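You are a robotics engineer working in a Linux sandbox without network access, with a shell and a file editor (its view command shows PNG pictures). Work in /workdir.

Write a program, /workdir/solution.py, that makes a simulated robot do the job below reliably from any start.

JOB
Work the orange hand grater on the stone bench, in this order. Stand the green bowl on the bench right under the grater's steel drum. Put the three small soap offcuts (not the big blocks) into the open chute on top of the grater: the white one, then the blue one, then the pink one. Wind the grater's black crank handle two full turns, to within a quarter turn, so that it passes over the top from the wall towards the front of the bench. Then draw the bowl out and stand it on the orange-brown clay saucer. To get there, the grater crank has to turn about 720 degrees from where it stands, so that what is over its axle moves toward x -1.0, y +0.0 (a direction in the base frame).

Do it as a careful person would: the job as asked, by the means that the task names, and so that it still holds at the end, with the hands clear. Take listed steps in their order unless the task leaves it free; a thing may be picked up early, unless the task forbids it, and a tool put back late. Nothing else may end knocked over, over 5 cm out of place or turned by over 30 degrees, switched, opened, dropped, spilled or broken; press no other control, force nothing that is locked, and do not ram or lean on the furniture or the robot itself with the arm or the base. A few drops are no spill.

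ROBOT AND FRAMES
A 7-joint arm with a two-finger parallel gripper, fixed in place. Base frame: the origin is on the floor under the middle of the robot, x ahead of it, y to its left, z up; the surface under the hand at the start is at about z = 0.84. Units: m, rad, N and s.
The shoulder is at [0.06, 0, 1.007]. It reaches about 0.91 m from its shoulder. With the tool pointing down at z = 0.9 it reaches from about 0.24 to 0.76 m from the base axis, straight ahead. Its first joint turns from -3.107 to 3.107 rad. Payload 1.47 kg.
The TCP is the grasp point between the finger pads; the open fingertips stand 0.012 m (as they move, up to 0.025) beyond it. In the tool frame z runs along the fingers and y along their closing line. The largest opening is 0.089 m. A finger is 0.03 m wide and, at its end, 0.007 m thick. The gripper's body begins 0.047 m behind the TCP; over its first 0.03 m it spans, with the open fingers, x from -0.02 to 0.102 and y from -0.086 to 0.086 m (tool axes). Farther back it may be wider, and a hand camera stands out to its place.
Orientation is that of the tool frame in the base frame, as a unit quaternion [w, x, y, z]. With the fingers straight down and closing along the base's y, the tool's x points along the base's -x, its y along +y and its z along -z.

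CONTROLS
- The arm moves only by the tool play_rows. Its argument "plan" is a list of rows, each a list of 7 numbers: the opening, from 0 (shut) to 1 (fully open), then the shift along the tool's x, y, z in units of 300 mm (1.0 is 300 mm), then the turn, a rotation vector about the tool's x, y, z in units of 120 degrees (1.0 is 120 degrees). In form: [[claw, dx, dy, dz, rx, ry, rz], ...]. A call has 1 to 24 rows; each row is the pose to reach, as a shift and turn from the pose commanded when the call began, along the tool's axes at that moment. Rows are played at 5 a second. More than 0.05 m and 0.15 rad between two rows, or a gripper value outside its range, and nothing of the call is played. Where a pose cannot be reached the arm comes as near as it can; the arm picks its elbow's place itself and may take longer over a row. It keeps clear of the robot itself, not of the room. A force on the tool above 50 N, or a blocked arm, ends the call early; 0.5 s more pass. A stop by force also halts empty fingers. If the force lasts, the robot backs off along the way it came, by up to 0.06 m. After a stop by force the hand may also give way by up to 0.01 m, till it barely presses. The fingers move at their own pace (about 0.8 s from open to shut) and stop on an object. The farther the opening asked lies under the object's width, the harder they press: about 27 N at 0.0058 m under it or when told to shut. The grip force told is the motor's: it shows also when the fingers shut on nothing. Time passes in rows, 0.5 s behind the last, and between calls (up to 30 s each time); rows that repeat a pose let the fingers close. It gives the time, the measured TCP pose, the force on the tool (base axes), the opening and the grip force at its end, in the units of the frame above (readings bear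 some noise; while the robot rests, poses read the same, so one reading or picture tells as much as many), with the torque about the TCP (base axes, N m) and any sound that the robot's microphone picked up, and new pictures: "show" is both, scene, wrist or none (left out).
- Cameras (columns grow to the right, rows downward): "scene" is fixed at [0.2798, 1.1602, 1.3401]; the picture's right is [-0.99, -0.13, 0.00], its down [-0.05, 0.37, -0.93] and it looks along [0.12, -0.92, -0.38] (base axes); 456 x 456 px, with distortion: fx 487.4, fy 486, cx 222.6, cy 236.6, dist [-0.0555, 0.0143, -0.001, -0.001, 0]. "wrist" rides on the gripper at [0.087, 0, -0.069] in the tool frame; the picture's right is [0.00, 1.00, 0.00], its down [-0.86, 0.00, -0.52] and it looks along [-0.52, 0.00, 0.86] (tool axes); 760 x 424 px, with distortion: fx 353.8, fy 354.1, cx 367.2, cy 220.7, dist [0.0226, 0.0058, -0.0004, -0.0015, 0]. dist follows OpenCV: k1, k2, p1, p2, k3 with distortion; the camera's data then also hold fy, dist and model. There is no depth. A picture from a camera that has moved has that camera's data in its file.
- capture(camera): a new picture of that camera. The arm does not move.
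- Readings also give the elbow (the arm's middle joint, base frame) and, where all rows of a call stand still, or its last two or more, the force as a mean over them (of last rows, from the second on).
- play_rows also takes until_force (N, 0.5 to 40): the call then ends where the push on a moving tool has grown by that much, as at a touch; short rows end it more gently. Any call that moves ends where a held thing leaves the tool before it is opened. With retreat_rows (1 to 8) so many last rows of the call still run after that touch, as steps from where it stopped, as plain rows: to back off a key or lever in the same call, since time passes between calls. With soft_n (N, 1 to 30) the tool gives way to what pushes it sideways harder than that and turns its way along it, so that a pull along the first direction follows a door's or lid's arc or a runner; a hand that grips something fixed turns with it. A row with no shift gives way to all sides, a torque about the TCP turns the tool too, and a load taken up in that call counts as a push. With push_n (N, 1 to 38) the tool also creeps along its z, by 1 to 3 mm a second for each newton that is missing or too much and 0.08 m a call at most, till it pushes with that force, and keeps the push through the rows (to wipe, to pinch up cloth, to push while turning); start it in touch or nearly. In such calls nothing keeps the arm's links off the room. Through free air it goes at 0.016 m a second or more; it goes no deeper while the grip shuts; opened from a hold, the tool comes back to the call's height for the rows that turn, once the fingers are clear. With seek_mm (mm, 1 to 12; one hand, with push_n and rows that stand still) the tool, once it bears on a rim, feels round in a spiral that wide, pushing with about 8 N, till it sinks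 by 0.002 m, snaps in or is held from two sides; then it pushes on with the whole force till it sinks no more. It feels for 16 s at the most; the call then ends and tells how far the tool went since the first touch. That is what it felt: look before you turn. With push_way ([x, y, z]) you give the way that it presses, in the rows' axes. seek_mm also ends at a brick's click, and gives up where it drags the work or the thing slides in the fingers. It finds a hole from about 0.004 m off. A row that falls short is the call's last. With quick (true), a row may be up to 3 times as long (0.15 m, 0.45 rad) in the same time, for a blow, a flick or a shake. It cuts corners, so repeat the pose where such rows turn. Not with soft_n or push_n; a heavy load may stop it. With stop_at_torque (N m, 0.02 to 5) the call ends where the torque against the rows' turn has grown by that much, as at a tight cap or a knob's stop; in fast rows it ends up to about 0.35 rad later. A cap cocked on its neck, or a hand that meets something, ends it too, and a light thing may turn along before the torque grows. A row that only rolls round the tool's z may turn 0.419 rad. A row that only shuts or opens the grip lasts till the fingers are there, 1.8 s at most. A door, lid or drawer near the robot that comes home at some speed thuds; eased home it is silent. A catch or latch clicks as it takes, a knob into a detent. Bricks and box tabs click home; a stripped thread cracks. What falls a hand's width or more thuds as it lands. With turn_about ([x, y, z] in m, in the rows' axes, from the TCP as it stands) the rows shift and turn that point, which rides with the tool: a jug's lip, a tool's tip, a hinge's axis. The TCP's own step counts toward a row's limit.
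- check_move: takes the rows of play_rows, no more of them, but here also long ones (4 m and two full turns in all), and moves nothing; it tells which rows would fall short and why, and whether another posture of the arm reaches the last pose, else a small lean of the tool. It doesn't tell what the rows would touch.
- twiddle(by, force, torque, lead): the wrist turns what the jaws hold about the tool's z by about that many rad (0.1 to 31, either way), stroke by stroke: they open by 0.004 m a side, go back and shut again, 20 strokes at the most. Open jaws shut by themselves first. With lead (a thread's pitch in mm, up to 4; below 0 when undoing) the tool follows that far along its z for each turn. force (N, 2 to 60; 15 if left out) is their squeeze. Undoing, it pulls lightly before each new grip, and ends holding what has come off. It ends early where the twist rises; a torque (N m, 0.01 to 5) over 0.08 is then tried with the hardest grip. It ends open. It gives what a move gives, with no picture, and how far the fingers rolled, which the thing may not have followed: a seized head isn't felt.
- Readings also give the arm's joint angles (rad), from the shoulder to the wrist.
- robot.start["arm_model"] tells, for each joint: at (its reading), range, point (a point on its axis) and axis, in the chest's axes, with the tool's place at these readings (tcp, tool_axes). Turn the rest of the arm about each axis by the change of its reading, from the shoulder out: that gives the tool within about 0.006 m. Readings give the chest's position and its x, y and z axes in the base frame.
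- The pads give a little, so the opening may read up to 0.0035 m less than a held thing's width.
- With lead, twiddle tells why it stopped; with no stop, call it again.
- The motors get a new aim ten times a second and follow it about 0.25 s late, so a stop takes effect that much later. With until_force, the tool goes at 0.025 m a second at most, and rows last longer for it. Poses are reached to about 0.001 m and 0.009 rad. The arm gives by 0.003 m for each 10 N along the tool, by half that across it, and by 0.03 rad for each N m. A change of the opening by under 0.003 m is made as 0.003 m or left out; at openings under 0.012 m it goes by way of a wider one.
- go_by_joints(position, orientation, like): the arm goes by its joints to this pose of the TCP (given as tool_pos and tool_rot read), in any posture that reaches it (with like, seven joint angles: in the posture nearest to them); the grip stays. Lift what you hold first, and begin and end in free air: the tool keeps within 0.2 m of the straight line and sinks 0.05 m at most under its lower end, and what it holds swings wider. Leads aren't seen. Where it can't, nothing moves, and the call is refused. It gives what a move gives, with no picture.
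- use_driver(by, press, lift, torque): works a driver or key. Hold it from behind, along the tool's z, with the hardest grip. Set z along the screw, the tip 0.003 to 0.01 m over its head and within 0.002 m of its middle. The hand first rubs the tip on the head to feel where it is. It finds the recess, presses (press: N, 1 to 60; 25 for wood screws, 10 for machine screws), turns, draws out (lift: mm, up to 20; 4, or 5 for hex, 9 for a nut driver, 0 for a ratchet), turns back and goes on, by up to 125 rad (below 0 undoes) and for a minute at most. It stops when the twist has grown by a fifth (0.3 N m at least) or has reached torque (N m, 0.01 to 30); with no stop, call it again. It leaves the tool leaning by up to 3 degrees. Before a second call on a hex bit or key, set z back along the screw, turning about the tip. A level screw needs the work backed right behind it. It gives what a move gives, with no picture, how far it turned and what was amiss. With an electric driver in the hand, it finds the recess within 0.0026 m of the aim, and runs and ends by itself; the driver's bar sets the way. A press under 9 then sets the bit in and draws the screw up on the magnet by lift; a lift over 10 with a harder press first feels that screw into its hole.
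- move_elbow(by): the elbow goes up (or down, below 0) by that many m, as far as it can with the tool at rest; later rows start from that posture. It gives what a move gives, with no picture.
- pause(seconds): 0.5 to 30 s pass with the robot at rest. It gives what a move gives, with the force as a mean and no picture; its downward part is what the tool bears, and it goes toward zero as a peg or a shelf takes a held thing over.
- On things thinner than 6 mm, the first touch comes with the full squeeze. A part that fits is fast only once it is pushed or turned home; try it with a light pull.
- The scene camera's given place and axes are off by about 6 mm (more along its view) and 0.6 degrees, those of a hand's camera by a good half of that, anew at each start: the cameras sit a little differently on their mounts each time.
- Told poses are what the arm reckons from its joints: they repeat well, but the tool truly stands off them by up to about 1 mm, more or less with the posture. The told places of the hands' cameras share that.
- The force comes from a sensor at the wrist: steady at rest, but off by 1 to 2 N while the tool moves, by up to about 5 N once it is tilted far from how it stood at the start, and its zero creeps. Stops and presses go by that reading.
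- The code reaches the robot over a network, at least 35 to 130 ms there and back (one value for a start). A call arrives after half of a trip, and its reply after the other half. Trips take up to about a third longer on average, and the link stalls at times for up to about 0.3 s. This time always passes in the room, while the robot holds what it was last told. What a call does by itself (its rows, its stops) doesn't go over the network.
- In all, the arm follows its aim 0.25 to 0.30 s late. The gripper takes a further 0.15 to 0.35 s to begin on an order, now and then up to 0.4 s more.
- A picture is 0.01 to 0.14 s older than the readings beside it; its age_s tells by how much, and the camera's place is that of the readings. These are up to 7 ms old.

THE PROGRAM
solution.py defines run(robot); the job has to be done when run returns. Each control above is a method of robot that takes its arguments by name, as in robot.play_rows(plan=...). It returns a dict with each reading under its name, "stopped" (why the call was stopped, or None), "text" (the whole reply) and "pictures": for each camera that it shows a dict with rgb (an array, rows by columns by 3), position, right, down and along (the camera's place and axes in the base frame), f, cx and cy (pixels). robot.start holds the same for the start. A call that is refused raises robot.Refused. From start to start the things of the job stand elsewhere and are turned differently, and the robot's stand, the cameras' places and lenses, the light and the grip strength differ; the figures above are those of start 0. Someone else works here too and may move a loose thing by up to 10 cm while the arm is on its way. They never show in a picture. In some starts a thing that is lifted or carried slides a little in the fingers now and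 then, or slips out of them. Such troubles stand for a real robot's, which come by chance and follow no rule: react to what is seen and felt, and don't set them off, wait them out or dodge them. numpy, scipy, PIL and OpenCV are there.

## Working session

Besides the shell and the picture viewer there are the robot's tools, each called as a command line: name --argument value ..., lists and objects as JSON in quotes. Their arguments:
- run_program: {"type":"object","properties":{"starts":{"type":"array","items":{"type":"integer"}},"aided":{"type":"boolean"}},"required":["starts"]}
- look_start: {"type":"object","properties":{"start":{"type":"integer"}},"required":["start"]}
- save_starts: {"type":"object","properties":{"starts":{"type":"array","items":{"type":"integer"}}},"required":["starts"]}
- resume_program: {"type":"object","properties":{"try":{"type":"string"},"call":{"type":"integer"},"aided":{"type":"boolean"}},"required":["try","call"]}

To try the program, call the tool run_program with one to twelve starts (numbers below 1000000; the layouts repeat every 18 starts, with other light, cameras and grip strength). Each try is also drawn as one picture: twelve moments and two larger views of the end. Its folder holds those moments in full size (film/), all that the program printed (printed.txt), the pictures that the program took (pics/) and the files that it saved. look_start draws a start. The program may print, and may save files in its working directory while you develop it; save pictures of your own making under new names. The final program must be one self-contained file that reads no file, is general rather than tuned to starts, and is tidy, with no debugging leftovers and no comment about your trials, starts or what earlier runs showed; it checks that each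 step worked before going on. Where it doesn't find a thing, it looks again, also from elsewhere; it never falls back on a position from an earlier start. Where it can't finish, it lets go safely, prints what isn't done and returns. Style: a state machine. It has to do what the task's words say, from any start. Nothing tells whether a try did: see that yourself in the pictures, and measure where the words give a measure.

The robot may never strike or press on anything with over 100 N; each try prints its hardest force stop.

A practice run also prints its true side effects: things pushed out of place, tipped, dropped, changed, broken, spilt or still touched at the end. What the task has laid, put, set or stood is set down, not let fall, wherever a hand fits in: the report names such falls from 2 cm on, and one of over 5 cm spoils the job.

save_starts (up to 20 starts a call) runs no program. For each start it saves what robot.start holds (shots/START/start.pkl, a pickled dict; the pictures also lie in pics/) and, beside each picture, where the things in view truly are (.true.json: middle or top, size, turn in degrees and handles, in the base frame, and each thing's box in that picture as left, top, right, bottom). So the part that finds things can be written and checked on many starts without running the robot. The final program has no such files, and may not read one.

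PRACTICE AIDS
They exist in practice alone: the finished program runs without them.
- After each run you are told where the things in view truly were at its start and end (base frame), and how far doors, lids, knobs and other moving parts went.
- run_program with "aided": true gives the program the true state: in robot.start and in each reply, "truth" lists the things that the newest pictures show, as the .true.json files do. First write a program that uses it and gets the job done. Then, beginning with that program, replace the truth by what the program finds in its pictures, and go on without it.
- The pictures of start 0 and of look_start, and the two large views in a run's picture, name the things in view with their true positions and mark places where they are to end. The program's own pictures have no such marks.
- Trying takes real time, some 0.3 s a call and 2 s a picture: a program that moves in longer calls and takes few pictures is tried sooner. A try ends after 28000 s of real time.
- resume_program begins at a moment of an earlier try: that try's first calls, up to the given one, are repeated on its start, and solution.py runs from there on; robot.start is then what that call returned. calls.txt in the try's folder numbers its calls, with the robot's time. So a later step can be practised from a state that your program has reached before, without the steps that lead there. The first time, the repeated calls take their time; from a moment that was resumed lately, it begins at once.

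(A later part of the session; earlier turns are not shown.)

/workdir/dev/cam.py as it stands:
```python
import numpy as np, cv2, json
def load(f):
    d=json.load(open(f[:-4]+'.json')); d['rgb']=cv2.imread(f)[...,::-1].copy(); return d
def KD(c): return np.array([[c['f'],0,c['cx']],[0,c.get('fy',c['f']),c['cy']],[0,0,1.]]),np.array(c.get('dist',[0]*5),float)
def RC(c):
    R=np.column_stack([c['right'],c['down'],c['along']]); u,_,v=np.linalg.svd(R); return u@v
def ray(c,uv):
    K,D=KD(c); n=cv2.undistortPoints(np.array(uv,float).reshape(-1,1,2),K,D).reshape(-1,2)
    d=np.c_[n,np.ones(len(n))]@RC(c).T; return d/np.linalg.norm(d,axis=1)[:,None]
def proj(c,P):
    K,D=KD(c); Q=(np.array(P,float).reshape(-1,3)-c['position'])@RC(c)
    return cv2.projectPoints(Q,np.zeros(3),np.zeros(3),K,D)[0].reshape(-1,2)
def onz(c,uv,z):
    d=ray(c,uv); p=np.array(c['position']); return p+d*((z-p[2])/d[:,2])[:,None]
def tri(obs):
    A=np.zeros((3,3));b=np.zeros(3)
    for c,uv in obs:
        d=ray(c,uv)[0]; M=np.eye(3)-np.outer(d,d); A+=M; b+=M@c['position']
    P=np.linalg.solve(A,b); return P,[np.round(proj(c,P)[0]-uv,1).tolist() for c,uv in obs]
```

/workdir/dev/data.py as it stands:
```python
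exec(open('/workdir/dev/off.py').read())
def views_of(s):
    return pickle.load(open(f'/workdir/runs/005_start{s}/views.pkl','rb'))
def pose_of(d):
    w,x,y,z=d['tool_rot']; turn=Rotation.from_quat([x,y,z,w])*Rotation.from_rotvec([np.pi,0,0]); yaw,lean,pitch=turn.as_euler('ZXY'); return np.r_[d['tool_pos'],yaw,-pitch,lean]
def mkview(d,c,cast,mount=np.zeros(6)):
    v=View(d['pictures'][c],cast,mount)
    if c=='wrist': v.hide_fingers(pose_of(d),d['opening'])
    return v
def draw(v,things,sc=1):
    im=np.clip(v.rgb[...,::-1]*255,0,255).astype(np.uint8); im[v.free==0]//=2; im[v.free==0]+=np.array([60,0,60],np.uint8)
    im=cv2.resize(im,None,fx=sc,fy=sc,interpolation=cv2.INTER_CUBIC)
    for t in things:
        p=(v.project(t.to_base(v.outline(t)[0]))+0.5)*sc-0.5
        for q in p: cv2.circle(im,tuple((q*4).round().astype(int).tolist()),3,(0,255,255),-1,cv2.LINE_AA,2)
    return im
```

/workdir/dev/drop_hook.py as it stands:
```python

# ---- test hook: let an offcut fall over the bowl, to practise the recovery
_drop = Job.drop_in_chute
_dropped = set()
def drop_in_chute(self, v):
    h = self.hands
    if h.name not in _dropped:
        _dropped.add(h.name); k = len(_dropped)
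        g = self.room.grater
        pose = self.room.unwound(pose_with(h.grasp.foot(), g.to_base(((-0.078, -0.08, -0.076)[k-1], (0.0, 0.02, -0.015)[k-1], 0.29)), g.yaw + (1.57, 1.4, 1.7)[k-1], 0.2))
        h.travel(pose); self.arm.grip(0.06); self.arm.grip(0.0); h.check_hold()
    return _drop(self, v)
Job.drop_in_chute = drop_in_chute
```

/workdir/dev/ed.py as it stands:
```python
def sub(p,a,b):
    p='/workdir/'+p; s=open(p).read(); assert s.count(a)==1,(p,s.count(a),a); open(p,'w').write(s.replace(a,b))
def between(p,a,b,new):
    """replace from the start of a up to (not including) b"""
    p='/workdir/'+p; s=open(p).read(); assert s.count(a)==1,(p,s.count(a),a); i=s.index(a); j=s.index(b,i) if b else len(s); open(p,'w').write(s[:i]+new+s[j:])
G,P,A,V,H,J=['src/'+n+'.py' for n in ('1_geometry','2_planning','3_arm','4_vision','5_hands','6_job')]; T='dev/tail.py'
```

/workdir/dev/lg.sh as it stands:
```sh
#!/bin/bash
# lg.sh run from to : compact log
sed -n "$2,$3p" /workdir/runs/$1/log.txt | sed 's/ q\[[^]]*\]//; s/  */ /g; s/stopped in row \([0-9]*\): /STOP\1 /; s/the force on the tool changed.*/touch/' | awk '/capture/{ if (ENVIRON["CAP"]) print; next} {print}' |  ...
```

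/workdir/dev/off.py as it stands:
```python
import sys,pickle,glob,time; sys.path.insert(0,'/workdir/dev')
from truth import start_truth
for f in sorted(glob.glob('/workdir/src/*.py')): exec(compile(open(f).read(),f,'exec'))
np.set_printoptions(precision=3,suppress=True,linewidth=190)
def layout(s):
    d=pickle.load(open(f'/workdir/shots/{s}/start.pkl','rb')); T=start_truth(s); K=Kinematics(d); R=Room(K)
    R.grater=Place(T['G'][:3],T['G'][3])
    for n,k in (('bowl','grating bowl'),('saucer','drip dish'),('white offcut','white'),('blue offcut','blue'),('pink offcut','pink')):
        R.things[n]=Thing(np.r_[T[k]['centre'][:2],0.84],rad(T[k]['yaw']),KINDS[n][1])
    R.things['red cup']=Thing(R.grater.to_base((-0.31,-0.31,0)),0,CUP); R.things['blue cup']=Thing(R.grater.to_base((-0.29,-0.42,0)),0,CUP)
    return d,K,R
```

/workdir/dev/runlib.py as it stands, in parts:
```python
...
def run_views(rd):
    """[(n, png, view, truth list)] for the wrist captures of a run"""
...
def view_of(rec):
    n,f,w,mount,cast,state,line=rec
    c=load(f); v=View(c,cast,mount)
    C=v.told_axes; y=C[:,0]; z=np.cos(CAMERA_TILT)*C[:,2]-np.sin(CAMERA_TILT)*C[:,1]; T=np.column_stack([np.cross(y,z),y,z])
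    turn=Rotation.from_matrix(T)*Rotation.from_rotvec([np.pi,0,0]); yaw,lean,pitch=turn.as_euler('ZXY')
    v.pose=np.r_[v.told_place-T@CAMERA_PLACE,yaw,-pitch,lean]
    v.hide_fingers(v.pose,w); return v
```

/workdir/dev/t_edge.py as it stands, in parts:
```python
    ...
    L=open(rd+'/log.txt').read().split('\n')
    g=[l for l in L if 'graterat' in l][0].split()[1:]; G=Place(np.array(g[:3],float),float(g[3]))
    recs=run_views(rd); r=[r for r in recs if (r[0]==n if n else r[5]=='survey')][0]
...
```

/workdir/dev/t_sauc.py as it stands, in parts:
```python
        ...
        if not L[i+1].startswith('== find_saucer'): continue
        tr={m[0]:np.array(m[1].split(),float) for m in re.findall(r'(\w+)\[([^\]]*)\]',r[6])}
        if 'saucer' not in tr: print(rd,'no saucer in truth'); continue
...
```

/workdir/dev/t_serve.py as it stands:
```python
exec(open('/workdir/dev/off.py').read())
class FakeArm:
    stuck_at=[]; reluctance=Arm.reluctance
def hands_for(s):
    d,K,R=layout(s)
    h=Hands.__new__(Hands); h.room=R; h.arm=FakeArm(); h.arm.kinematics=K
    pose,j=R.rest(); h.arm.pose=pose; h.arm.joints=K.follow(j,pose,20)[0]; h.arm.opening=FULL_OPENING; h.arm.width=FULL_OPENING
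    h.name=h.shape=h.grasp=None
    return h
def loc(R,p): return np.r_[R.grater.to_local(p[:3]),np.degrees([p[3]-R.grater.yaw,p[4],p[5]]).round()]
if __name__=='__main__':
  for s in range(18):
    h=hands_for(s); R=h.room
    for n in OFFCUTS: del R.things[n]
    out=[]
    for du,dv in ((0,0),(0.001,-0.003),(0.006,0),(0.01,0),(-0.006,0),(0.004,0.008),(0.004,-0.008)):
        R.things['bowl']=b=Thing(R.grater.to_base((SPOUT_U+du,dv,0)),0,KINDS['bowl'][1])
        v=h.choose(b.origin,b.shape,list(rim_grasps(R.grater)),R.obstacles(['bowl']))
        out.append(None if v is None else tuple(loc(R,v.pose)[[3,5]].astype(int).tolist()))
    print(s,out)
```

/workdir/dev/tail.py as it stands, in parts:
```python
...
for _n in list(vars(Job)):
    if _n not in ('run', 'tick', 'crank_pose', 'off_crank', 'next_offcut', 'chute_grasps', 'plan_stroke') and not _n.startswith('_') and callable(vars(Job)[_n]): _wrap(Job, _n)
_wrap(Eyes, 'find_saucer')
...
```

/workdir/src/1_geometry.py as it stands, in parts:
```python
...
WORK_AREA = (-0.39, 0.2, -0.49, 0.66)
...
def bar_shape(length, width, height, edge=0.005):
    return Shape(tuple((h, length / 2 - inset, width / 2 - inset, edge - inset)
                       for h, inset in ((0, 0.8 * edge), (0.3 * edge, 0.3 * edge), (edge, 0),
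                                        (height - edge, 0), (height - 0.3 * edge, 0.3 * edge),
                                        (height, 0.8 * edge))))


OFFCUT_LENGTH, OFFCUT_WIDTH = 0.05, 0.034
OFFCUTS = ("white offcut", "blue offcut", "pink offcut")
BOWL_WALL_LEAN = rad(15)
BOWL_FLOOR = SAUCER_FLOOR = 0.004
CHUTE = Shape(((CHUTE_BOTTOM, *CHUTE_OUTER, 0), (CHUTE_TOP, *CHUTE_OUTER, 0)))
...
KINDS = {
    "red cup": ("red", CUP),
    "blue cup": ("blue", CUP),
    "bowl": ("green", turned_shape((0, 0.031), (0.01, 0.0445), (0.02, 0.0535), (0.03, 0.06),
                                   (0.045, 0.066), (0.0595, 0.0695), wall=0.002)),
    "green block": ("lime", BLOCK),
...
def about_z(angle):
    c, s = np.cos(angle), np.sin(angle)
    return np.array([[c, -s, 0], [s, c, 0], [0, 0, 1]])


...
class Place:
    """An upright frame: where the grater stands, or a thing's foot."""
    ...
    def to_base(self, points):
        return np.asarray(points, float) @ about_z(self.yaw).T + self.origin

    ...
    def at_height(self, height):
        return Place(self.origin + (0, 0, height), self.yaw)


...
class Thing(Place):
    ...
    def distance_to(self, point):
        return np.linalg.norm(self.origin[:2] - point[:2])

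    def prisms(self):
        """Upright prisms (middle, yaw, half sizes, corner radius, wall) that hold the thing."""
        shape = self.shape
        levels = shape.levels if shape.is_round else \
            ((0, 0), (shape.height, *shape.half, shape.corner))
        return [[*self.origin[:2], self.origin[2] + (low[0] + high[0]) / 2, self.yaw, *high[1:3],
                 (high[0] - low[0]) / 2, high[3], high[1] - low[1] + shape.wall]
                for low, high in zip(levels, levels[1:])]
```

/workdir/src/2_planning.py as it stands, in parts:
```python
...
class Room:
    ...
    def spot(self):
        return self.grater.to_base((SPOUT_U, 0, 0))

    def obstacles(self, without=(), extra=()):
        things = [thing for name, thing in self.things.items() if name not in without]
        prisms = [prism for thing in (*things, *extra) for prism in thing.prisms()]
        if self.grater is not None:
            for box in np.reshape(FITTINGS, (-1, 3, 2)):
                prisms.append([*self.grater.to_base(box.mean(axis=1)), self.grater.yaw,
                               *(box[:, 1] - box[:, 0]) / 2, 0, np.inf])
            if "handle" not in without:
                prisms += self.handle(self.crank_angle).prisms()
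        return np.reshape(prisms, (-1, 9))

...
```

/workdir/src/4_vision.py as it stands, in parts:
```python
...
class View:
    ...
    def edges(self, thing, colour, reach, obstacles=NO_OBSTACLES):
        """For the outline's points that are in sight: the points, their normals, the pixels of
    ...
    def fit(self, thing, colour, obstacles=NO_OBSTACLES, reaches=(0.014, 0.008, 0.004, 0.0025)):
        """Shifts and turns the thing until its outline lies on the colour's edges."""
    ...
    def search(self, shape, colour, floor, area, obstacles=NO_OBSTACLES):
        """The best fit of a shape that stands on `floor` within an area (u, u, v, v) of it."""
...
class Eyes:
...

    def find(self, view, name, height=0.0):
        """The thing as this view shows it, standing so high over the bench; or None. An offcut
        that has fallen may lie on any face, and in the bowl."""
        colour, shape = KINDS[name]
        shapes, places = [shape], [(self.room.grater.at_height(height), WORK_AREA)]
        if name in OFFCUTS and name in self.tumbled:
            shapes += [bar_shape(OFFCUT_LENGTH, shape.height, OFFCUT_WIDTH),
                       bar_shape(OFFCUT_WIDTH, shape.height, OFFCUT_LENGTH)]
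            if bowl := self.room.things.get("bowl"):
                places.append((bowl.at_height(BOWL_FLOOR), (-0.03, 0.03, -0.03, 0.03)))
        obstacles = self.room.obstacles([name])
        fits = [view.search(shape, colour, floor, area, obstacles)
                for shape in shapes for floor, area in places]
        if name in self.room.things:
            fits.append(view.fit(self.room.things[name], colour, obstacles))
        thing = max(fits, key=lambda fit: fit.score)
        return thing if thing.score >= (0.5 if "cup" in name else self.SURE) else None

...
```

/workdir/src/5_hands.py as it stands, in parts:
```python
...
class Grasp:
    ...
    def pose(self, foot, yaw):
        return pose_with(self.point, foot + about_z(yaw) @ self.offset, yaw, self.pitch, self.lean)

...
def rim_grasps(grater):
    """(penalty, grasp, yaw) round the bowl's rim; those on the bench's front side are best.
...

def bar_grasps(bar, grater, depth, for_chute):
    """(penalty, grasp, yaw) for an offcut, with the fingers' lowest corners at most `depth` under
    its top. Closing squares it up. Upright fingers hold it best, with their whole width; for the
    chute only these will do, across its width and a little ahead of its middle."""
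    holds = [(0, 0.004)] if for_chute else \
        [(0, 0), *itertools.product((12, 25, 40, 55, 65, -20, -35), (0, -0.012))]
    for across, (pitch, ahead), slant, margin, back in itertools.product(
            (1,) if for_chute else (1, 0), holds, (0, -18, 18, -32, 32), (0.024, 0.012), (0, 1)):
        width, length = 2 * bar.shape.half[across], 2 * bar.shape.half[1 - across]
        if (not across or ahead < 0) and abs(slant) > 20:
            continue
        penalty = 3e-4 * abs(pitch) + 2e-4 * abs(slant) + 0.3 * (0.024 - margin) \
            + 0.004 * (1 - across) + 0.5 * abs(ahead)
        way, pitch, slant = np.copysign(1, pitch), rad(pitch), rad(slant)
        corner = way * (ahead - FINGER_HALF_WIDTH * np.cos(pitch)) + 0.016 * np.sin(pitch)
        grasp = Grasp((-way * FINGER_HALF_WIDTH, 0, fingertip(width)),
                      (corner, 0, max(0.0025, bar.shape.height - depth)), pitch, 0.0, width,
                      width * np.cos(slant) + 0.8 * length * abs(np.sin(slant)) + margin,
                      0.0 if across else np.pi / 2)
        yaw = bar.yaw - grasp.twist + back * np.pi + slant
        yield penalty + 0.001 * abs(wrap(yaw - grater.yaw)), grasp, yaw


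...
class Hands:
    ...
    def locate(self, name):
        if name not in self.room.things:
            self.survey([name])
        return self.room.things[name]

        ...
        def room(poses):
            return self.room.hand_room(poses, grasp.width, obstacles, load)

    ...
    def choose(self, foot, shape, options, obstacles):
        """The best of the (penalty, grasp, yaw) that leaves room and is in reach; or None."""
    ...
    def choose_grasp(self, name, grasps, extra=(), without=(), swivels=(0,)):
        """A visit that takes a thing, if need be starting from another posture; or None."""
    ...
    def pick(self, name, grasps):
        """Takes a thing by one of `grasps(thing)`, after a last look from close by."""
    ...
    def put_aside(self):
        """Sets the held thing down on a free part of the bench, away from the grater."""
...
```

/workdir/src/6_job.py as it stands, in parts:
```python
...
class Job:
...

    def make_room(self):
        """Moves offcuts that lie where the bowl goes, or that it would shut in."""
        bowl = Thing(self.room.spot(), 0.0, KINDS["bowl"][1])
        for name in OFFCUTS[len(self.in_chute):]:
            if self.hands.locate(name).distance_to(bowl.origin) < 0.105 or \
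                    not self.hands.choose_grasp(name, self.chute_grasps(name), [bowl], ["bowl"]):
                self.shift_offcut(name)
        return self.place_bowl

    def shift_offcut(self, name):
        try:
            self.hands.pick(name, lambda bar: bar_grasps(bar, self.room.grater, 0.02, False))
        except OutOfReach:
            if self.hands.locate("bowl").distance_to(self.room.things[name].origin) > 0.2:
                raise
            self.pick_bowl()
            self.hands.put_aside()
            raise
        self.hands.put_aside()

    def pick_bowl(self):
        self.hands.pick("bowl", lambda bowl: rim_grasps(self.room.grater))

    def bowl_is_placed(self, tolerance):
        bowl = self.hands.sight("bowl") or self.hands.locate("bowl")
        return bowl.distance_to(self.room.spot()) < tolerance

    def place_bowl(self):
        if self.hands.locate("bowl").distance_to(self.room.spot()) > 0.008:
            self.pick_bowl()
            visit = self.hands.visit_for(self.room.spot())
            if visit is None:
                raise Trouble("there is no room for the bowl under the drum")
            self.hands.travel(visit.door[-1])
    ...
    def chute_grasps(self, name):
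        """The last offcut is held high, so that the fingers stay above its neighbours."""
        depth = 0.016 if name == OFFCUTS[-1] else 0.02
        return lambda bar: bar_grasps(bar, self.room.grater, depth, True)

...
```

```bash
cd /workdir && r=021_start50; n=$(grep -n "^#98 " runs/$r/log.txt | head -1 | cut -d: -f1); CAP=1 W=200 dev/lg.sh $r $n $((n+110)) | grep -v "see \(saucer\|pink\|blue\)\| n[0-9]* \[\|== choose\|== rest\|go_by" | sed 's/ blue\[.*//' | head -44; echo; r=021_start89; n=$(grep -n "^#113 " runs/$r/log.txt | head -1 | cut -d: -f1); CAP=1 W=200 dev/lg.sh $r $n $((n+110)) | grep -v "see \(saucer\|pink\|blue\)\| n[0-9]* \[\|== choose\|== rest\|go_by" | sed 's/ blue\[.*//' | head -30; cat > dev/t_show.py <<'E'
exec(open('/workdir/dev/runlib.py').read())
from PIL import Image
ims=[]
for a in sys.argv[1:]:
    rd,ns=a.split(':')
    recs={r[0]:r for r in run_views('runs/'+rd)}
    for n in ns.split(','): ims.append(np.array(Image.open(recs[int(n)][1]).convert('RGB')))
if len(ims)%2: ims.append(ims[0]*0)
Image.fromarray(np.vstack([np.hstack(ims[i:i+2]) for i in range(0,len(ims),2)])).save('/tmp/show.png')
E
python dev/t_show.py 021_start50:67,85,98 021_start89:113
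```

```text
#98 capture wrist bowl[-0.212 0.12 0.03 ]t0 white[-0.208 0.133 0.012]t180
 see bowl [-0.211 0.119 0. ] yaw -1 s1.00 h0.0595 err 1.1
 see white offcut [-0.209 0.13 0. ] yaw -7 s0.99 h0.034 err 3.3
 visit [-0.209 0.13 0.039 -7. 0. 0. ] open 0.028 door [-0.209 0.13 0.079] 0.7s
== travel
#101 capture wrist bowl[-0.212 0.12 0.03 ]t0 white[-0.208 0.133 0.012]t180
 see white offcut [-0.208 0.132 0.004] yaw -15 s0.96 h0.016 err 0.9
 see bowl [-0.212 0.12 0. ] yaw 1 s0.93 h0.0595 err 0.1
!! pick OutOfReach("the hand doesn't fit round the white offcut")
== pick_bowl
== pick bowl
#109 capture wrist bowl[-0.212 0.12 0.03 ]t0 white[-0.208 0.133 0.012]t180
 see bowl [-0.211 0.119 0. ] yaw 0 s1.00 h0.0595 err 0.8
 see white offcut [-0.209 0.13 0. ] yaw -6 s0.99 h0.034 err 2.9
 visit [ -0.283 0.119 0.064 90. 0. -19. ] open 0.027 door [-0.283 0.119 0.104] 0.2s
== travel
#112 capture wrist bowl[-0.212 0.12 0.03 ]t0 white[-0.208 0.133 0.012]t180
 see bowl [-0.212 0.12 0. ] yaw -0 s0.99 h0.0595 err 0.6
== put_aside
 visit [ -0.384 0.04 0.062 90. 0. -19. ] open 0.027 door [-0.384 0.04 0.087] 0.1s
== travel
== set_down
!! shift_offcut OutOfReach("the hand doesn't fit round the white offcut")
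!! make_room OutOfReach("the hand doesn't fit round the white offcut")
== get_clear
== make_room
 visit [-0.205 0.13 0.039 -6. 0. 0. ] open 0.04 door [-0.205 0.13 0.064] 0.1s
 visit [-0.223 -0.166 0.027 51. 0. 0. ] open 0.058 door [-0.223 -0.166 0.052] 0.1s
 visit [ -0.19 -0.069 0.03 -10. 0. 0. ] open 0.058 door [-0.19 -0.069 0.055] 0.1s
== place_bowl
== pick_bowl
== pick bowl
#125 capture wrist bowl[-0.311 0.04 0.03 ]t0 white[-0.309 0.052 0.012]t180
 see bowl [-0.31 0.039 0. ] yaw -0 s1.00 h0.0595 err 1.9
 see white offcut [-0.308 0.049 0.004] yaw 11 s1.00 h0.05 err 4.1
 visit [ -0.381 0.039 0.064 90. 0. -19. ] open 0.027 door [-0.381 0.039 0.089] 0.3s
== travel
#127 capture wrist bowl[-0.311 0.04 0.03 ]t0 white[-0.309 0.052 0.012]t180
 see bowl [-0.312 0.04 0. ] yaw -2 s0.99 h0.0595 err 0.8
 see white offcut [-0.307 0.051 0. ] yaw -17 s0.71 h0.016 err 3.1
 visit [ -0.104 0. 0.062 90. 0. -19. ] open 0.027 door [-0.164 0. 0.087] 0.1s
== travel
== set_down
== bowl_is_placed 0.01

#113 capture wrist bowl[-0.171 -0.14 0.03 ]t0 white[-0.176 -0.145 0.012]t180
 see bowl [-0.17 -0.141 0. ] yaw 46 s1.00 h0.0595 err 1.9
 see white offcut [-0.175 -0.148 0. ] yaw 47 s1.00 h0.016 err 3.1
!! pick OutOfReach("the hand doesn't fit round the white offcut")
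== pick_bowl
== pick bowl
#120 capture wrist bowl[-0.171 -0.14 0.03 ]t0 white[-0.176 -0.145 0.012]t180
 see bowl [-0.17 -0.141 0. ] yaw 45 s1.00 h0.0595 err 1.7
 see white offcut [-0.175 -0.148 0. ] yaw 47 s1.00 h0.016 err 2.9
!! pick OutOfReach("the hand doesn't fit round the bowl")
!! pick_bowl OutOfReach("the hand doesn't fit round the bowl")
!! shift_offcut OutOfReach("the hand doesn't fit round the bowl")
!! make_room OutOfReach("the hand doesn't fit round the bowl")
== get_clear
== make_room
 visit [-0.173 -0.145 0.027 47. 0. 0. ] open 0.058 door [-0.173 -0.145 0.052] 0.1s
 visit [ -0.209 -0.299 0.027 -40. 0. 0. ] open 0.069 door [-0.209 -0.299 0.052] 0.1s
 visit [-0.145 -0.368 0.03 -7. 0. 0. ] open 0.058 door [-0.145 -0.368 0.055] 0.1s
== place_bowl
== pick_bowl
== pick bowl
#129 capture wrist bowl[-0.171 -0.14 0.03 ]t0 white[-0.176 -0.145 0.012]t180
 see bowl [-0.17 -0.141 0. ] yaw 45 s1.00 h0.0595 err 1.8
 see white offcut [-0.175 -0.148 0. ] yaw 47 s1.00 h0.016 err 2.9
!! pick OutOfReach("the hand doesn't fit round the bowl")
!! pick_bowl OutOfReach("the hand doesn't fit round the bowl")
!! place_bowl OutOfReach("the hand doesn't fit round the bowl")
== get_clear
== place_bowl
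== pick_bowl
```

View /tmp/show.png

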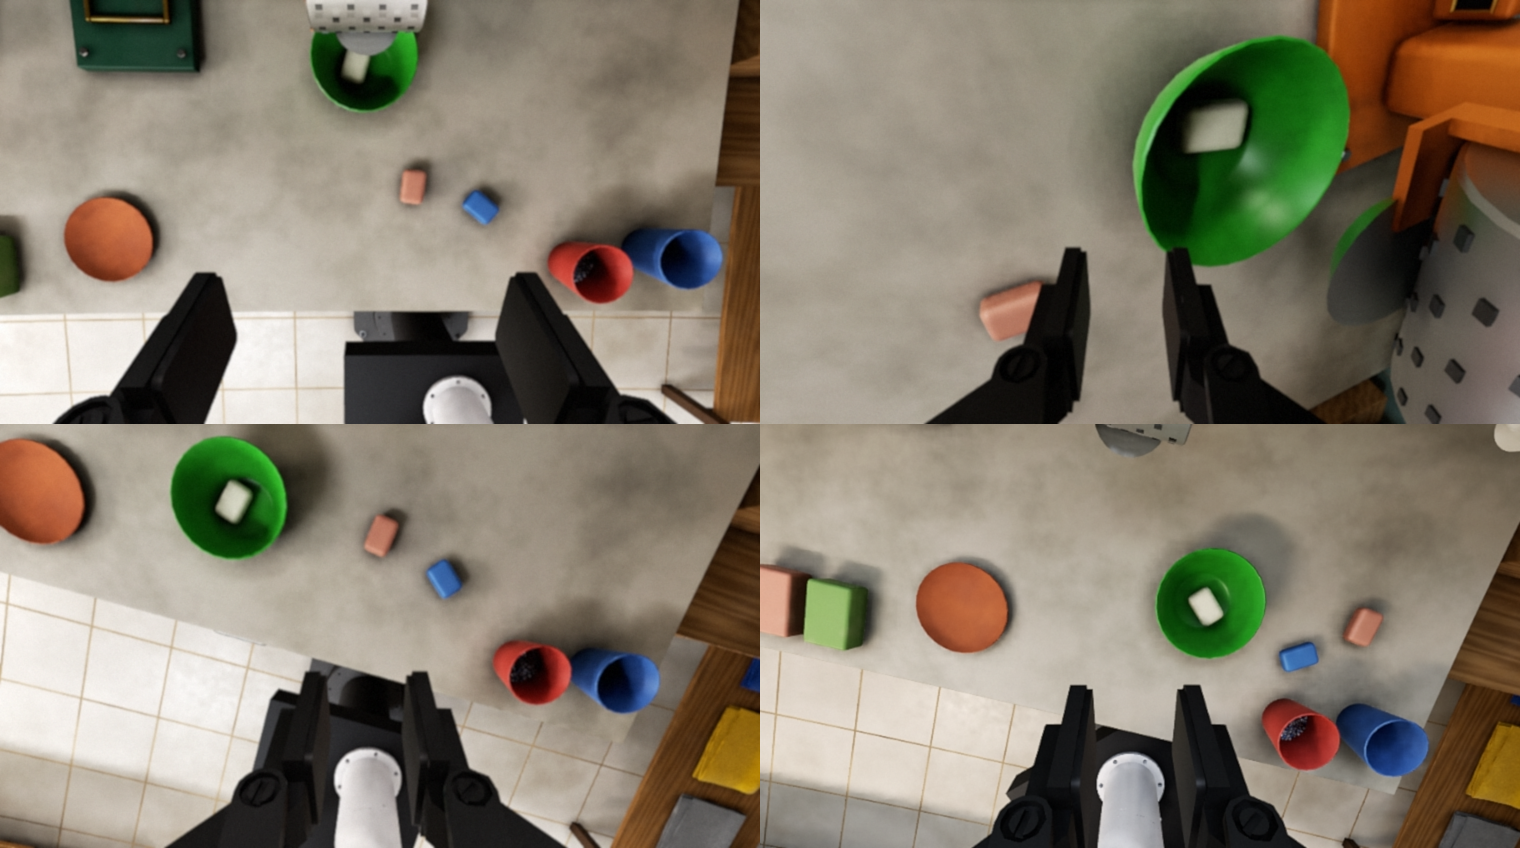

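```bash
cd /workdir && cat > /tmp/e6.py <<'E'
exec(open('/workdir/dev/ed.py').read())
sub(G,'BOWL_FLOOR = SAUCER_FLOOR = 0.004','SAUCER_FLOOR = 0.004')
sub(G,'wall=0.002)','wall=0.003)')
sub(G,'high[3], high[1] - low[1] + shape.wall]','high[3], (high[1] - low[1]) / 2 + shape.wall]')
between(V,'    def find(self, view, name, height=0.0):','        return thing if thing.score >= (0.5','''    def find(self, view, name, height=0.0):
        """The thing as this view shows it, standing so high over the bench; or None. An offcut
        that has fallen may lie on any face, though mostly it lies flat."""
        colour, usual = KINDS[name]
        shapes = [usual]
        if name in OFFCUTS and name in self.tumbled:
            shapes += [bar_shape(OFFCUT_LENGTH, usual.height, OFFCUT_WIDTH),
                       bar_shape(OFFCUT_WIDTH, usual.height, OFFCUT_LENGTH)]
        floor, obstacles = self.room.grater.at_height(height), self.room.obstacles([name])
        fits = [view.search(shape, colour, floor, WORK_AREA, obstacles) for shape in shapes]
        if name in self.room.things:
            fits.append(view.fit(self.room.things[name], colour, obstacles))
        thing = max(fits, key=lambda fit: fit.score - 0.12 * (fit.shape != usual))
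''')
sub(P,'''    def obstacles(self, without=(), extra=()):
        things = [thing for name, thing in self.things.items() if name not in without]
''','''    def in_bowl(self, thing):
        bowl = self.things.get("bowl")
        return bowl is not None and thing is not bowl and thing.distance_to(bowl.origin) < 0.04 \\
            and not thing.shape.is_round

    def obstacles(self, without=(), extra=()):
        things = [thing for name, thing in self.things.items()
                  if name not in without and not self.in_bowl(thing)]
''')
sub(P,'''        return bowl is not None and thing is not bowl and thing.distance_to(bowl.origin) < 0.04 \\
            and not thing.shape.is_round
''','''        return bool(bowl) and not thing.shape.is_round and thing.distance_to(bowl.origin) < 0.04
''')
sub(H,'def bar_grasps(bar, grater, depth, for_chute):','def bar_grasps(bar, grater, depth, for_chute=False, margins=(0.024, 0.012)):')
sub(H,'(0, -18, 18, -32, 32), (0.024, 0.012), (0, 1)):','(0, -18, 18, -32, 32), margins, (0, 1)):')
sub(J,'bar_grasps(bar, self.room.grater, depth, True)','bar_grasps(bar, self.room.grater, depth, for_chute=True)')
between(J,'    def make_room(self):','    def bowl_is_placed','''    def make_room(self):
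        """Moves offcuts that lie in the bowl, where it goes, or where the hand can't take them
        for the chute once it stands there."""
        bowl = Thing(self.room.spot(), 0.0, KINDS["bowl"][1])
        for name in OFFCUTS[len(self.in_chute):]:
            bar = self.hands.locate(name)
            if self.room.in_bowl(bar) or bar.distance_to(bowl.origin) < 0.105 or \\
                    not self.hands.choose_grasp(name, self.chute_grasps(name), [bowl], ["bowl"]):
                self.shift_offcut(name)
        return self.place_bowl

    def shifting_grasps(self, bar):
        if self.room.in_bowl(bar):
            return bar_grasps(bar, self.room.grater, bar.shape.height - 0.0135,
                              margins=(0.012, 0.006))
        return bar_grasps(bar, self.room.grater, 0.02)

    def shift_offcut(self, name):
        """Where the bowl is in the way, that is moved first."""
        try:
            self.hands.pick(name, self.shifting_grasps)
        except OutOfReach:
            if self.hands.locate("bowl").distance_to(self.room.things[name].origin) < 0.2:
                self.pick_bowl()
                self.room.things.pop(name, None)
                self.hands.put_aside()
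            raise
        self.hands.put_aside()

    def pick_bowl(self):
        self.hands.pick("bowl", lambda bowl: rim_grasps(self.room.grater))

''')
E
python /tmp/e6.py; cat > dev/t_inb.py <<'E'
exec(open('/workdir/dev/t_serve.py').read().split("if __name__")[0])
h=hands_for(14); R=h.room
for n in OFFCUTS: del R.things[n]
R.things['bowl']=b=Thing(R.grater.to_base((-0.212,0.12,0)),0,KINDS['bowl'][1])
for al,ac in ((0,0),(0.007,0),(0.012,0),(0,0.006),(0,0.0126),(0,0.016),(0.007,0.01)):
    t=Thing(b.origin+(al,ac,0),0,KINDS['white offcut'][1]); t0=time.time()
    v=h.choose(t.origin,t.shape,list(bar_grasps(t,R.grater,0.0025,margins=(0.012,0.006))),R.obstacles())
    print(al,ac,v and (loc(R,v.pose),round(v.grasp.opening,3),loc(R,v.door[-1])[:3]),round(time.time()-t0,1))
E
python dev/t_inb.py
```

```text
0 0 (array([-0.212,  0.12 ,  0.038, -0.   ,  0.   ,  0.   ]), np.float64(0.046), array([-0.212,  0.12 ,  0.078])) 0.8
0.007 0 (array([-0.205,  0.12 ,  0.038,  0.   ,  0.   ,  0.   ]), np.float64(0.046), array([-0.205,  0.12 ,  0.078])) 0.7
0.012 0 (array([-0.2  ,  0.12 ,  0.038,  0.   ,  0.   ,  0.   ]), np.float64(0.046), array([-0.2  ,  0.12 ,  0.078])) 0.7
0 0.006 (array([-0.212,  0.126,  0.038,  0.   ,  0.   ,  0.   ]), np.float64(0.046), array([-0.212,  0.126,  0.078])) 0.8
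0 0.0126 (array([-0.212,  0.133,  0.038,  0.   ,  0.   ,  0.   ]), np.float64(0.04), array([-0.212,  0.133,  0.078])) 0.7
0 0.016 (array([ -0.212,   0.134,   0.04 , -90.   , -20.   ,   0.   ]), np.float64(0.062), array([-0.212,  0.134,  0.08 ])) 0.7
0.007 0.01 (array([-0.205,  0.13 ,  0.038,  0.   ,  0.   ,  0.   ]), np.float64(0.04), array([-0.205,  0.13 ,  0.078])) 0.7
```

```bash
cd /workdir && cat src/*.py dev/tail.py dev/drop_hook.py > solution.py; sed -i "s/'plan_stroke') and/'plan_stroke', 'shifting_grasps') and/" dev/tail.py; cat src/*.py dev/tail.py dev/drop_hook.py > solution.py
```

```text
(no output)
```

run_program --starts '[50,89]' --aided true

```text
start 50: the program ran to its end; ended at 1651 s after 838 calls; force stops 0; side effects: scrap1 was dropped, not set down; picture: runs/022_start50/film.png
truly, at the start (base frame, m): grating bowl middle [0.354, 0.231, 0.87], turned -121.0 degrees; grater bowl spot top [0.646, 0.17, 0.84], turned 90.0 degrees; soap offcut middle [0.518, 0.294, 0.848], turned -143.0 degrees; grater chute top [0.676, 0.17, 1.089], turned 90.0 degrees; soap offcut middle [0.451, 0.0, 0.849], turned -130.0 degrees; soap offcut middle [0.482, 0.102, 0.851], turned 173.0 degrees; grater crank middle [0.68, 0.162, 1.04], turned to -0.0 degrees (shut 0.0, open 360.0); drip dish middle [0.404, 0.554, 0.847], turned -36.0 degrees
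truly, at the end (base frame, m): grating bowl middle [0.445, 0.272, 0.87], turned -179.0 degrees; grater bowl spot top [0.646, 0.17, 0.84], turned 90.0 degrees; soap offcut middle [0.437, 0.271, 0.853], turned -169.0 degrees; soap offcut middle [0.482, 0.102, 0.851], turned 173.0 degrees; grater crank middle [0.68, 0.162, 1.04], turned to -0.0 degrees (shut 0.0, open 360.0); drip dish middle [0.404, 0.554, 0.847], turned -36.0 degrees; right soap bench drawer middle [0.469, 0.29, 0.725], slid to 0.0 (shut 0.0, open 0.321); soap press lever middle [0.807, 0.49, 1.12], turned to -0.0 degrees (shut 0.0, open 82.0); doser gate lever middle [0.659, -0.115, 1.092], turned to -0.0 degrees (shut 0.0, open 60.0)
truly, parts that move: grater crank turns from 0 (shut) to 360 (open) degrees: -0 at the start, -0 to -0 on the way, -0 at the end; doser gate lever turns from 0 (shut) to 60 (open) degrees: -0 at the start, -0 to -0 on the way, -0 at the end; doser lever turns from 0 (shut) to 46 (open) degrees: -0 at the start, -0 to -0 on the way, -0 at the end; soap press lever turns from 0 (shut) to 82 (open) degrees: -0 at the start, -0 to -0 on the way, -0 at the end; melter valve turns from 0 (shut) to 90 (open) degrees: 0 at the start, 0 to 0 on the way, 0 at the end; right soap bench drawer slides from 0 (shut) to 321 (open) mm: 0 at the start, 0 to 0 on the way, 0 at the end; middle soap bench drawer slides from 0 (shut) to 321 (open) mm: 0 at the start, 0 to 0 on the way, 0 at the end
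place_bowl: the fingers didn't close on the bowl as they should
feed: the white offcut slipped out of the fingers
make_room: the hand doesn't fit round the white offcut
feed: the blue offcut slipped out of the fingers
make_room: the hand doesn't fit round the blue offcut
make_room: the blue offcut isn't where it was seen
make_room: the blue offcut isn't where it was seen
make_room: the blue offcut isn't where it was seen
make_room: the blue offcut isn't where it was seen
make_room: the blue offcut isn't where it was seen
make_room: the blue offcut isn't where it was seen
make_room: the blue offcut isn't where it was seen
make_room: the blue offcut isn't where it was seen
make_room: the blue offcut isn't where it was seen
make_room: the blue offcut isn't where it was seen
make_room: the blue offcut isn't where it was seen
make_room: the blue offcut isn't where it was seen
make_room: the blue offcut isn't where it was seen
make_room: the blue offcut isn't where it was seen
make_room: the blue offcut isn't where it was seen
make_room: the blue offcut isn't where it was seen
Not done: the blue offcut into the chute; the pink offcut into the chute; two turns of the crank; the bowl onto the saucer

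start 89: the program ran to its end; ended at 1922 s after 905 calls; force stops 0; side effects: scrap2 was dropped, not set down; scrap3 was dropped, not set down; picture: runs/022_start89/film.png
truly, at the start (base frame, m): grating bowl middle [0.264, -0.115, 0.87], turned -41.0 degrees; grater bowl spot top [0.506, -0.266, 0.84], turned 45.0 degrees; soap offcut middle [0.711, -0.168, 0.848], turned 114.0 degrees; grater chute top [0.527, -0.287, 1.089], turned 45.0 degrees; soap offcut middle [0.167, -0.347, 0.849], turned -103.0 degrees; soap offcut middle [0.161, -0.441, 0.851], turned -51.0 degrees; grater crank middle [0.525, -0.296, 1.04], turned to -0.0 degrees (shut 0.0, open 360.0); drip dish middle [0.473, 0.029, 0.847], turned 29.0 degrees; doser gate lever middle [0.314, -0.476, 1.092], turned to -0.0 degrees (shut 0.0, open 60.0); doser lever middle [0.29, -0.618, 1.203], turned to -0.0 degrees (shut 0.0, open 46.0); powder pot middle [0.089, -0.287, 0.88], turned 45.0 degrees; powder cup middle [0.025, -0.379, 0.88], turned 45.0 degrees
truly, at the end (base frame, m): grating bowl middle [0.281, -0.292, 0.87], turned 2.0 degrees; grater bowl spot top [0.506, -0.266, 0.84], turned 45.0 degrees; soap offcut middle [0.508, -0.319, 1.096], turned -45.0 degrees; soap offcut middle [0.276, -0.299, 0.855], turned 59.0 degrees; grater crank middle [0.525, -0.296, 1.04], turned to -0.0 degrees (shut 0.0, open 360.0); drip dish middle [0.473, 0.029, 0.847], turned 29.0 degrees; doser gate lever middle [0.314, -0.476, 1.092], turned to -0.0 degrees (shut 0.0, open 60.0); powder pot middle [0.089, -0.287, 0.88], turned 45.0 degrees; doser lever middle [0.29, -0.618, 1.203], turned to -0.0 degrees (shut 0.0, open 46.0); powder cup middle [0.025, -0.379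, 0.88], turned 45.0 degrees
truly, parts that move: grater crank turns from 0 (shut) to 360 (open) degrees: -0 at the start, -0 to -0 on the way, -0 at the end; doser gate lever turns from 0 (shut) to 60 (open) degrees: -0 at the start, -0 to -0 on the way, -0 at the end; doser lever turns from 0 (shut) to 46 (open) degrees: -0 at the start, -0 to -0 on the way, -0 at the end; soap press lever turns from 0 (shut) to 82 (open) degrees: -0 at the start, -0 to -0 on the way, -0 at the end; melter valve turns from 0 (shut) to 90 (open) degrees: 0 at the start, 0 to 0 on the way, 0 at the end; right soap bench drawer slides from 0 (shut) to 321 (open) mm: 0 at the start, 0 to 0 on the way, 0 at the end; melter lid turns from 0 (shut) to 92 (open) degrees: -0 at the start, -0 to -0 on the way, -0 at the end; clay filter tap turns from 0 (shut) to 90 (open) degrees: 0 at the start, 0 to 0 on the way, 0 at the end
feed: the fingers didn't close on the white offcut as they should
feed: stopped in row 7: the held thing left the tool; the commanded pose is now the measured one
feed: the blue offcut slipped out of the fingers
make_room: the hand doesn't fit round the blue offcut
feed: the pink offcut slipped out of the fingers
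make_room: the hand doesn't fit round the pink offcut
make_room: the pink offcut isn't where it was seen
make_room: the pink offcut isn't where it was seen
make_room: the pink offcut isn't where it was seen
make_room: the pink offcut isn't where it was seen
make_room: the pink offcut isn't where it was seen
make_room: the pink offcut isn't where it was seen
make_room: the pink offcut isn't where it was seen
make_room: the pink offcut isn't where it was seen
make_room: the pink offcut isn't where it was seen
make_room: the pink offcut isn't where it was seen
make_room: the pink offcut isn't where it was seen
make_room: the pink offcut isn't where it was seen
make_room: the pink offcut isn't where it was seen
make_room: the pink offcut isn't where it was seen
make_room: the pink offcut isn't where it was seen
make_room: the pink offcut isn't where it was seen
Not done: the pink offcut into the chute; two turns of the crank; the bowl onto the saucer
```

```bash
cd /workdir && for r in 022_start50 022_start89; do n=$(grep -n "isn't where" runs/$r/log.txt | head -1 | cut -d: -f1); CAP=1 W=250 dev/lg.sh $r $((n-45)) $n | grep -v "see \(saucer\|bowl\)\| n[0-9]* \[\|== choose\|== rest\|go_by" | sed 's/ saucer\[.*//' | head -34; echo; done
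```

```text
 see blue offcut [-0.241 0.103 0. ] yaw 13 s1.00 h0.019 err 2.5
 visit [-0.241 0.103 0.038 13. 0. 0. ] open 0.046 door [-0.241 0.103 0.078] 0.7s
== travel
#243 capture wrist bowl[-0.232 0.102 0.03 ]t0 white[-0.01 0.036 0.254]t171 blue[-0.24 0.101 0.013]t180 pink[-0.194 -0.068 0.011]t0
 see pink offcut [-0.194 -0.066 0. ] yaw -8 s0.89 h0.022 err 2.1
== survey
#247 capture wrist bowl[-0.232 0.102 0.03 ]t0 white[-0.01 0.036 0.254]t171 blue[-0.24 0.101 0.013]t180 pink[-0.194 -0.068 0.011]t0
 see pink offcut [-0.193 -0.068 0. ] yaw -8 s1.00 h0.022 err 0.9
 see blue offcut [-0.241 0.103 0. ] yaw 12 s1.00 h0.019 err 2.8
 visit [-0.241 0.103 0.038 12. 0. 0. ] open 0.046 door [-0.241 0.103 0.078] 0.7s
== travel
#250 capture wrist bowl[-0.232 0.102 0.03 ]t0 white[-0.01 0.036 0.254]t171 blue[-0.24 0.101 0.013]t180 pink[-0.194 -0.068 0.011]t0
 see pink offcut [-0.193 -0.066 0. ] yaw -7 s0.95 h0.022 err 2.2
== survey
#254 capture wrist bowl[-0.232 0.102 0.03 ]t0 white[-0.01 0.036 0.254]t171 blue[-0.24 0.101 0.013]t180 pink[-0.194 -0.068 0.011]t0
 see pink offcut [-0.194 -0.068 0. ] yaw -9 s1.00 h0.022 err 0.4
 see blue offcut [-0.241 0.103 0. ] yaw 13 s1.00 h0.019 err 2.8
 visit [-0.241 0.103 0.038 13. 0. 0. ] open 0.046 door [-0.241 0.103 0.078] 0.8s
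== travel
#257 capture wrist bowl[-0.232 0.102 0.03 ]t0 white[-0.01 0.036 0.254]t171 blue[-0.24 0.101 0.013]t180 pink[-0.194 -0.068 0.011]t0
 see pink offcut [-0.194 -0.066 0. ] yaw -7 s0.88 h0.022 err 1.7
!! pick Trouble("the blue offcut isn't where it was seen")

#312 capture wrist bowl[-0.171 -0.177 0.03 ]t0 white[0.009 0.038 0.255]t9 blue[ 0.008 -0.035 0.256]t171 pink[-0.169 -0.185 0.015]t180
 see pink offcut [-0.169 -0.188 0. ] yaw -81 s0.95 h0.022 err 2.8
 visit [ -0.169 -0.188 0.038 -81. 0. 0. ] open 0.046 door [-0.169 -0.188 0.078] 0.8s
== travel
#315 capture wrist bowl[-0.171 -0.177 0.03 ]t0 white[0.009 0.038 0.255]t9 blue[ 0.008 -0.035 0.256]t171 pink[-0.169 -0.185 0.015]t180
== survey
#319 capture wrist bowl[-0.171 -0.177 0.03 ]t0 white[0.009 0.038 0.255]t9 blue[ 0.008 -0.035 0.256]t171 pink[-0.169 -0.185 0.015]t180
 see pink offcut [-0.168 -0.188 0. ] yaw -80 s0.93 h0.022 err 2.6
 visit [ -0.168 -0.188 0.038 -80. 0. 0. ] open 0.046 door [-0.168 -0.188 0.078] 0.9s
== travel
#322 capture wrist bowl[-0.171 -0.177 0.03 ]t0 white[0.009 0.038 0.255]t9 blue[ 0.008 -0.035 0.256]t171 pink[-0.169 -0.185 0.015]t180
== survey
#326 capture wrist bowl[-0.171 -0.177 0.03 ]t0 white[0.009 0.038 0.255]t9 blue[ 0.008 -0.035 0.256]t171 pink[-0.169 -0.185 0.015]t180
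 see pink offcut [-0.169 -0.188 0. ] yaw -81 s0.96 h0.022 err 3.0
 visit [ -0.169 -0.188 0.038 -81. 0. 0. ] open 0.046 door [-0.169 -0.188 0.078] 0.8s
== travel
#329 capture wrist bowl[-0.171 -0.177 0.03 ]t0 white[0.009 0.038 0.255]t9 blue[ 0.008 -0.035 0.256]t171 pink[-0.169 -0.185 0.015]t180
!! pick Trouble("the pink offcut isn't where it was seen")
```

```bash
cd /workdir && python dev/t_show.py 022_start50:243,247 022_start89:315,319
```

```text
(no output)
```

View /tmp/show.png

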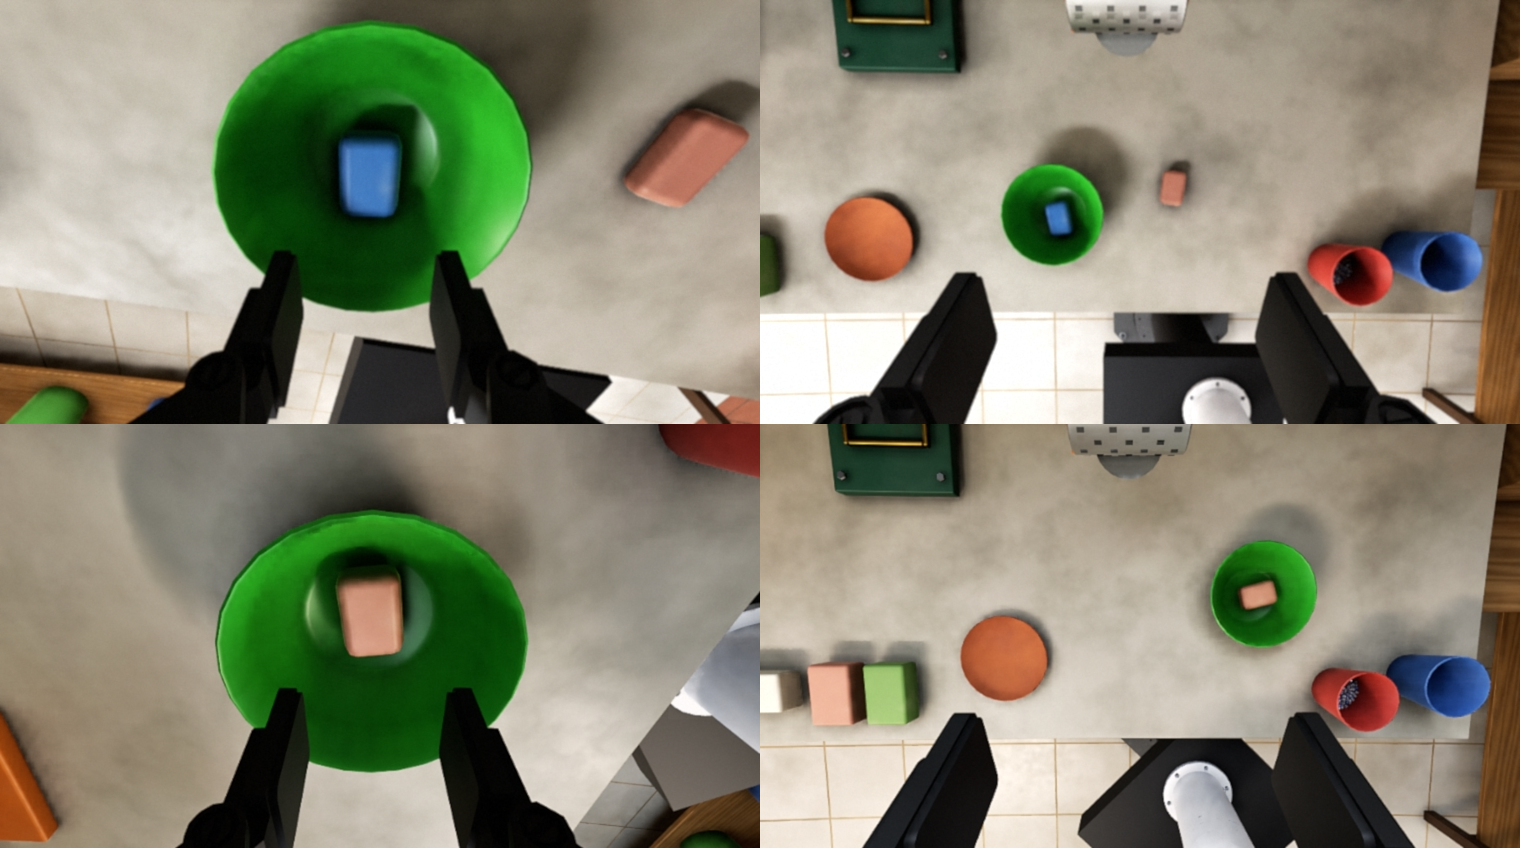

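```bash
cd /workdir && cat > dev/t_inb2.py <<'E'
exec(open('/workdir/dev/runlib.py').read())
for rd,ns,name in (('022_start50',(243,250),'blue offcut'),('022_start89',(315,322),'pink offcut')):
    rd='runs/'+rd
    L=open(rd+'/log.txt').read().split('\n')
    g=[l for l in L if 'graterat' in l][0].split()[1:]; G=Place(np.array(g[:3],float),float(g[3]))
    for r in run_views(rd):
        if r[0] not in ns: continue
        tr={m[0]:np.array(m[1].split(),float) for m in re.findall(r'(\w+)\[([^\]]*)\]',r[6])}
        v=view_of(r); true=G.to_base(tr[name.split()[0]]*(1,1,0))
        for z in (0,0.004):
            s=v.fit(Thing(true+(0.002,0.001,z),v.pose[3],KINDS[name][1]),KINDS[name][0]); print(name,z,round(s.score,2),(s.origin-true)@about_z(v.pose[3]), np.degrees(s.yaw-v.pose[3]))
        print(v.edges(s,KINDS[name][0],0.0018)[3].round(1))
E
python dev/t_inb2.py
```

```text
blue offcut 0 0.52 [-0.006  0.     0.   ] -0.5812700162488083
blue offcut 0.004 0.43 [-0.005  0.001  0.004] -1.123215288592177
[1.  1.  1.  1.  1.  1.  1.  1.  1.  1.  1.  1.  1.  1.  0.6 0.  0.  0.  0.  0.  0.  0.  0.  0.  0.  0.  0.  0.  0.  0.  0.  0.2 0.8 1.  0.9 1.  1.  1.  1.  1.  1.  1.  1.  1.  1.  1.  1.
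 1.  1.  1.  1.  1.  1.  1.  1.  1.  1.  1.  1.  1.  1.  1.  1.  1. ]
blue offcut 0 0.53 [-0.005  0.     0.   ] 0.14845485606070713
blue offcut 0.004 0.43 [-0.004  0.001  0.004] -0.3946371855049692
[1.  1.  1.  1.  1.  1.  1.  1.  1.  1.  1.  1.  1.  1.  0.8 0.  0.  0.  0.  0.  0.  0.  0.  0.  0.  0.  0.  0.  0.  0.  0.  0.3 1.  0.9 1.  1.  1.  1.  1.  1.  1.  1.  1.  1.  1.  1.  1.
 1.  1.  1.  1.  1.  1.  1.  1.  1.  1.  1.  1.  1.  1.  1.  1.  1. ]
pink offcut 0 0.39 [-0.01  -0.002  0.   ] 5.562063319282323
pink offcut 0.004 0.38 [-0.009 -0.002  0.004] 5.640180829436148
[0.  0.  0.  0.  0.  0.  0.  0.  0.  0.  0.  0.  0.  0.  0.  0.  0.  0.1 0.9 0.9 0.9 1.  1.  1.  1.  0.9 1.  0.9 0.9 1.  0.9 1.  1.  1.  1.  1.  1.  1.  1.  1.  1.  1.  1.  1.  1.  1.  1.
 1.  1.  0.9 1.  1.  0.9 0.9 0.9 1.  1.  1.  0.9 0.9 0.4 0.  0.  0. ]
pink offcut 0 0.39 [-0.01  -0.003  0.   ] 4.143953704772933
pink offcut 0.004 0.37 [-0.009 -0.003  0.004] 4.34445740577425
[0.  0.  0.  0.  0.  0.  0.  0.  0.  0.  0.  0.  0.  0.  0.  0.  0.  0.  1.  0.9 1.  0.9 1.  1.  1.  1.  0.9 1.  1.  1.  0.9 1.  1.  1.  1.  1.  1.  1.  1.  1.  1.  1.  1.  1.  1.  1.  1.
 1.  0.9 1.  0.9 0.9 0.9 0.8 0.8 0.8 0.8 0.7 0.7 0.7 0.2 0.  0.  0. ]
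```

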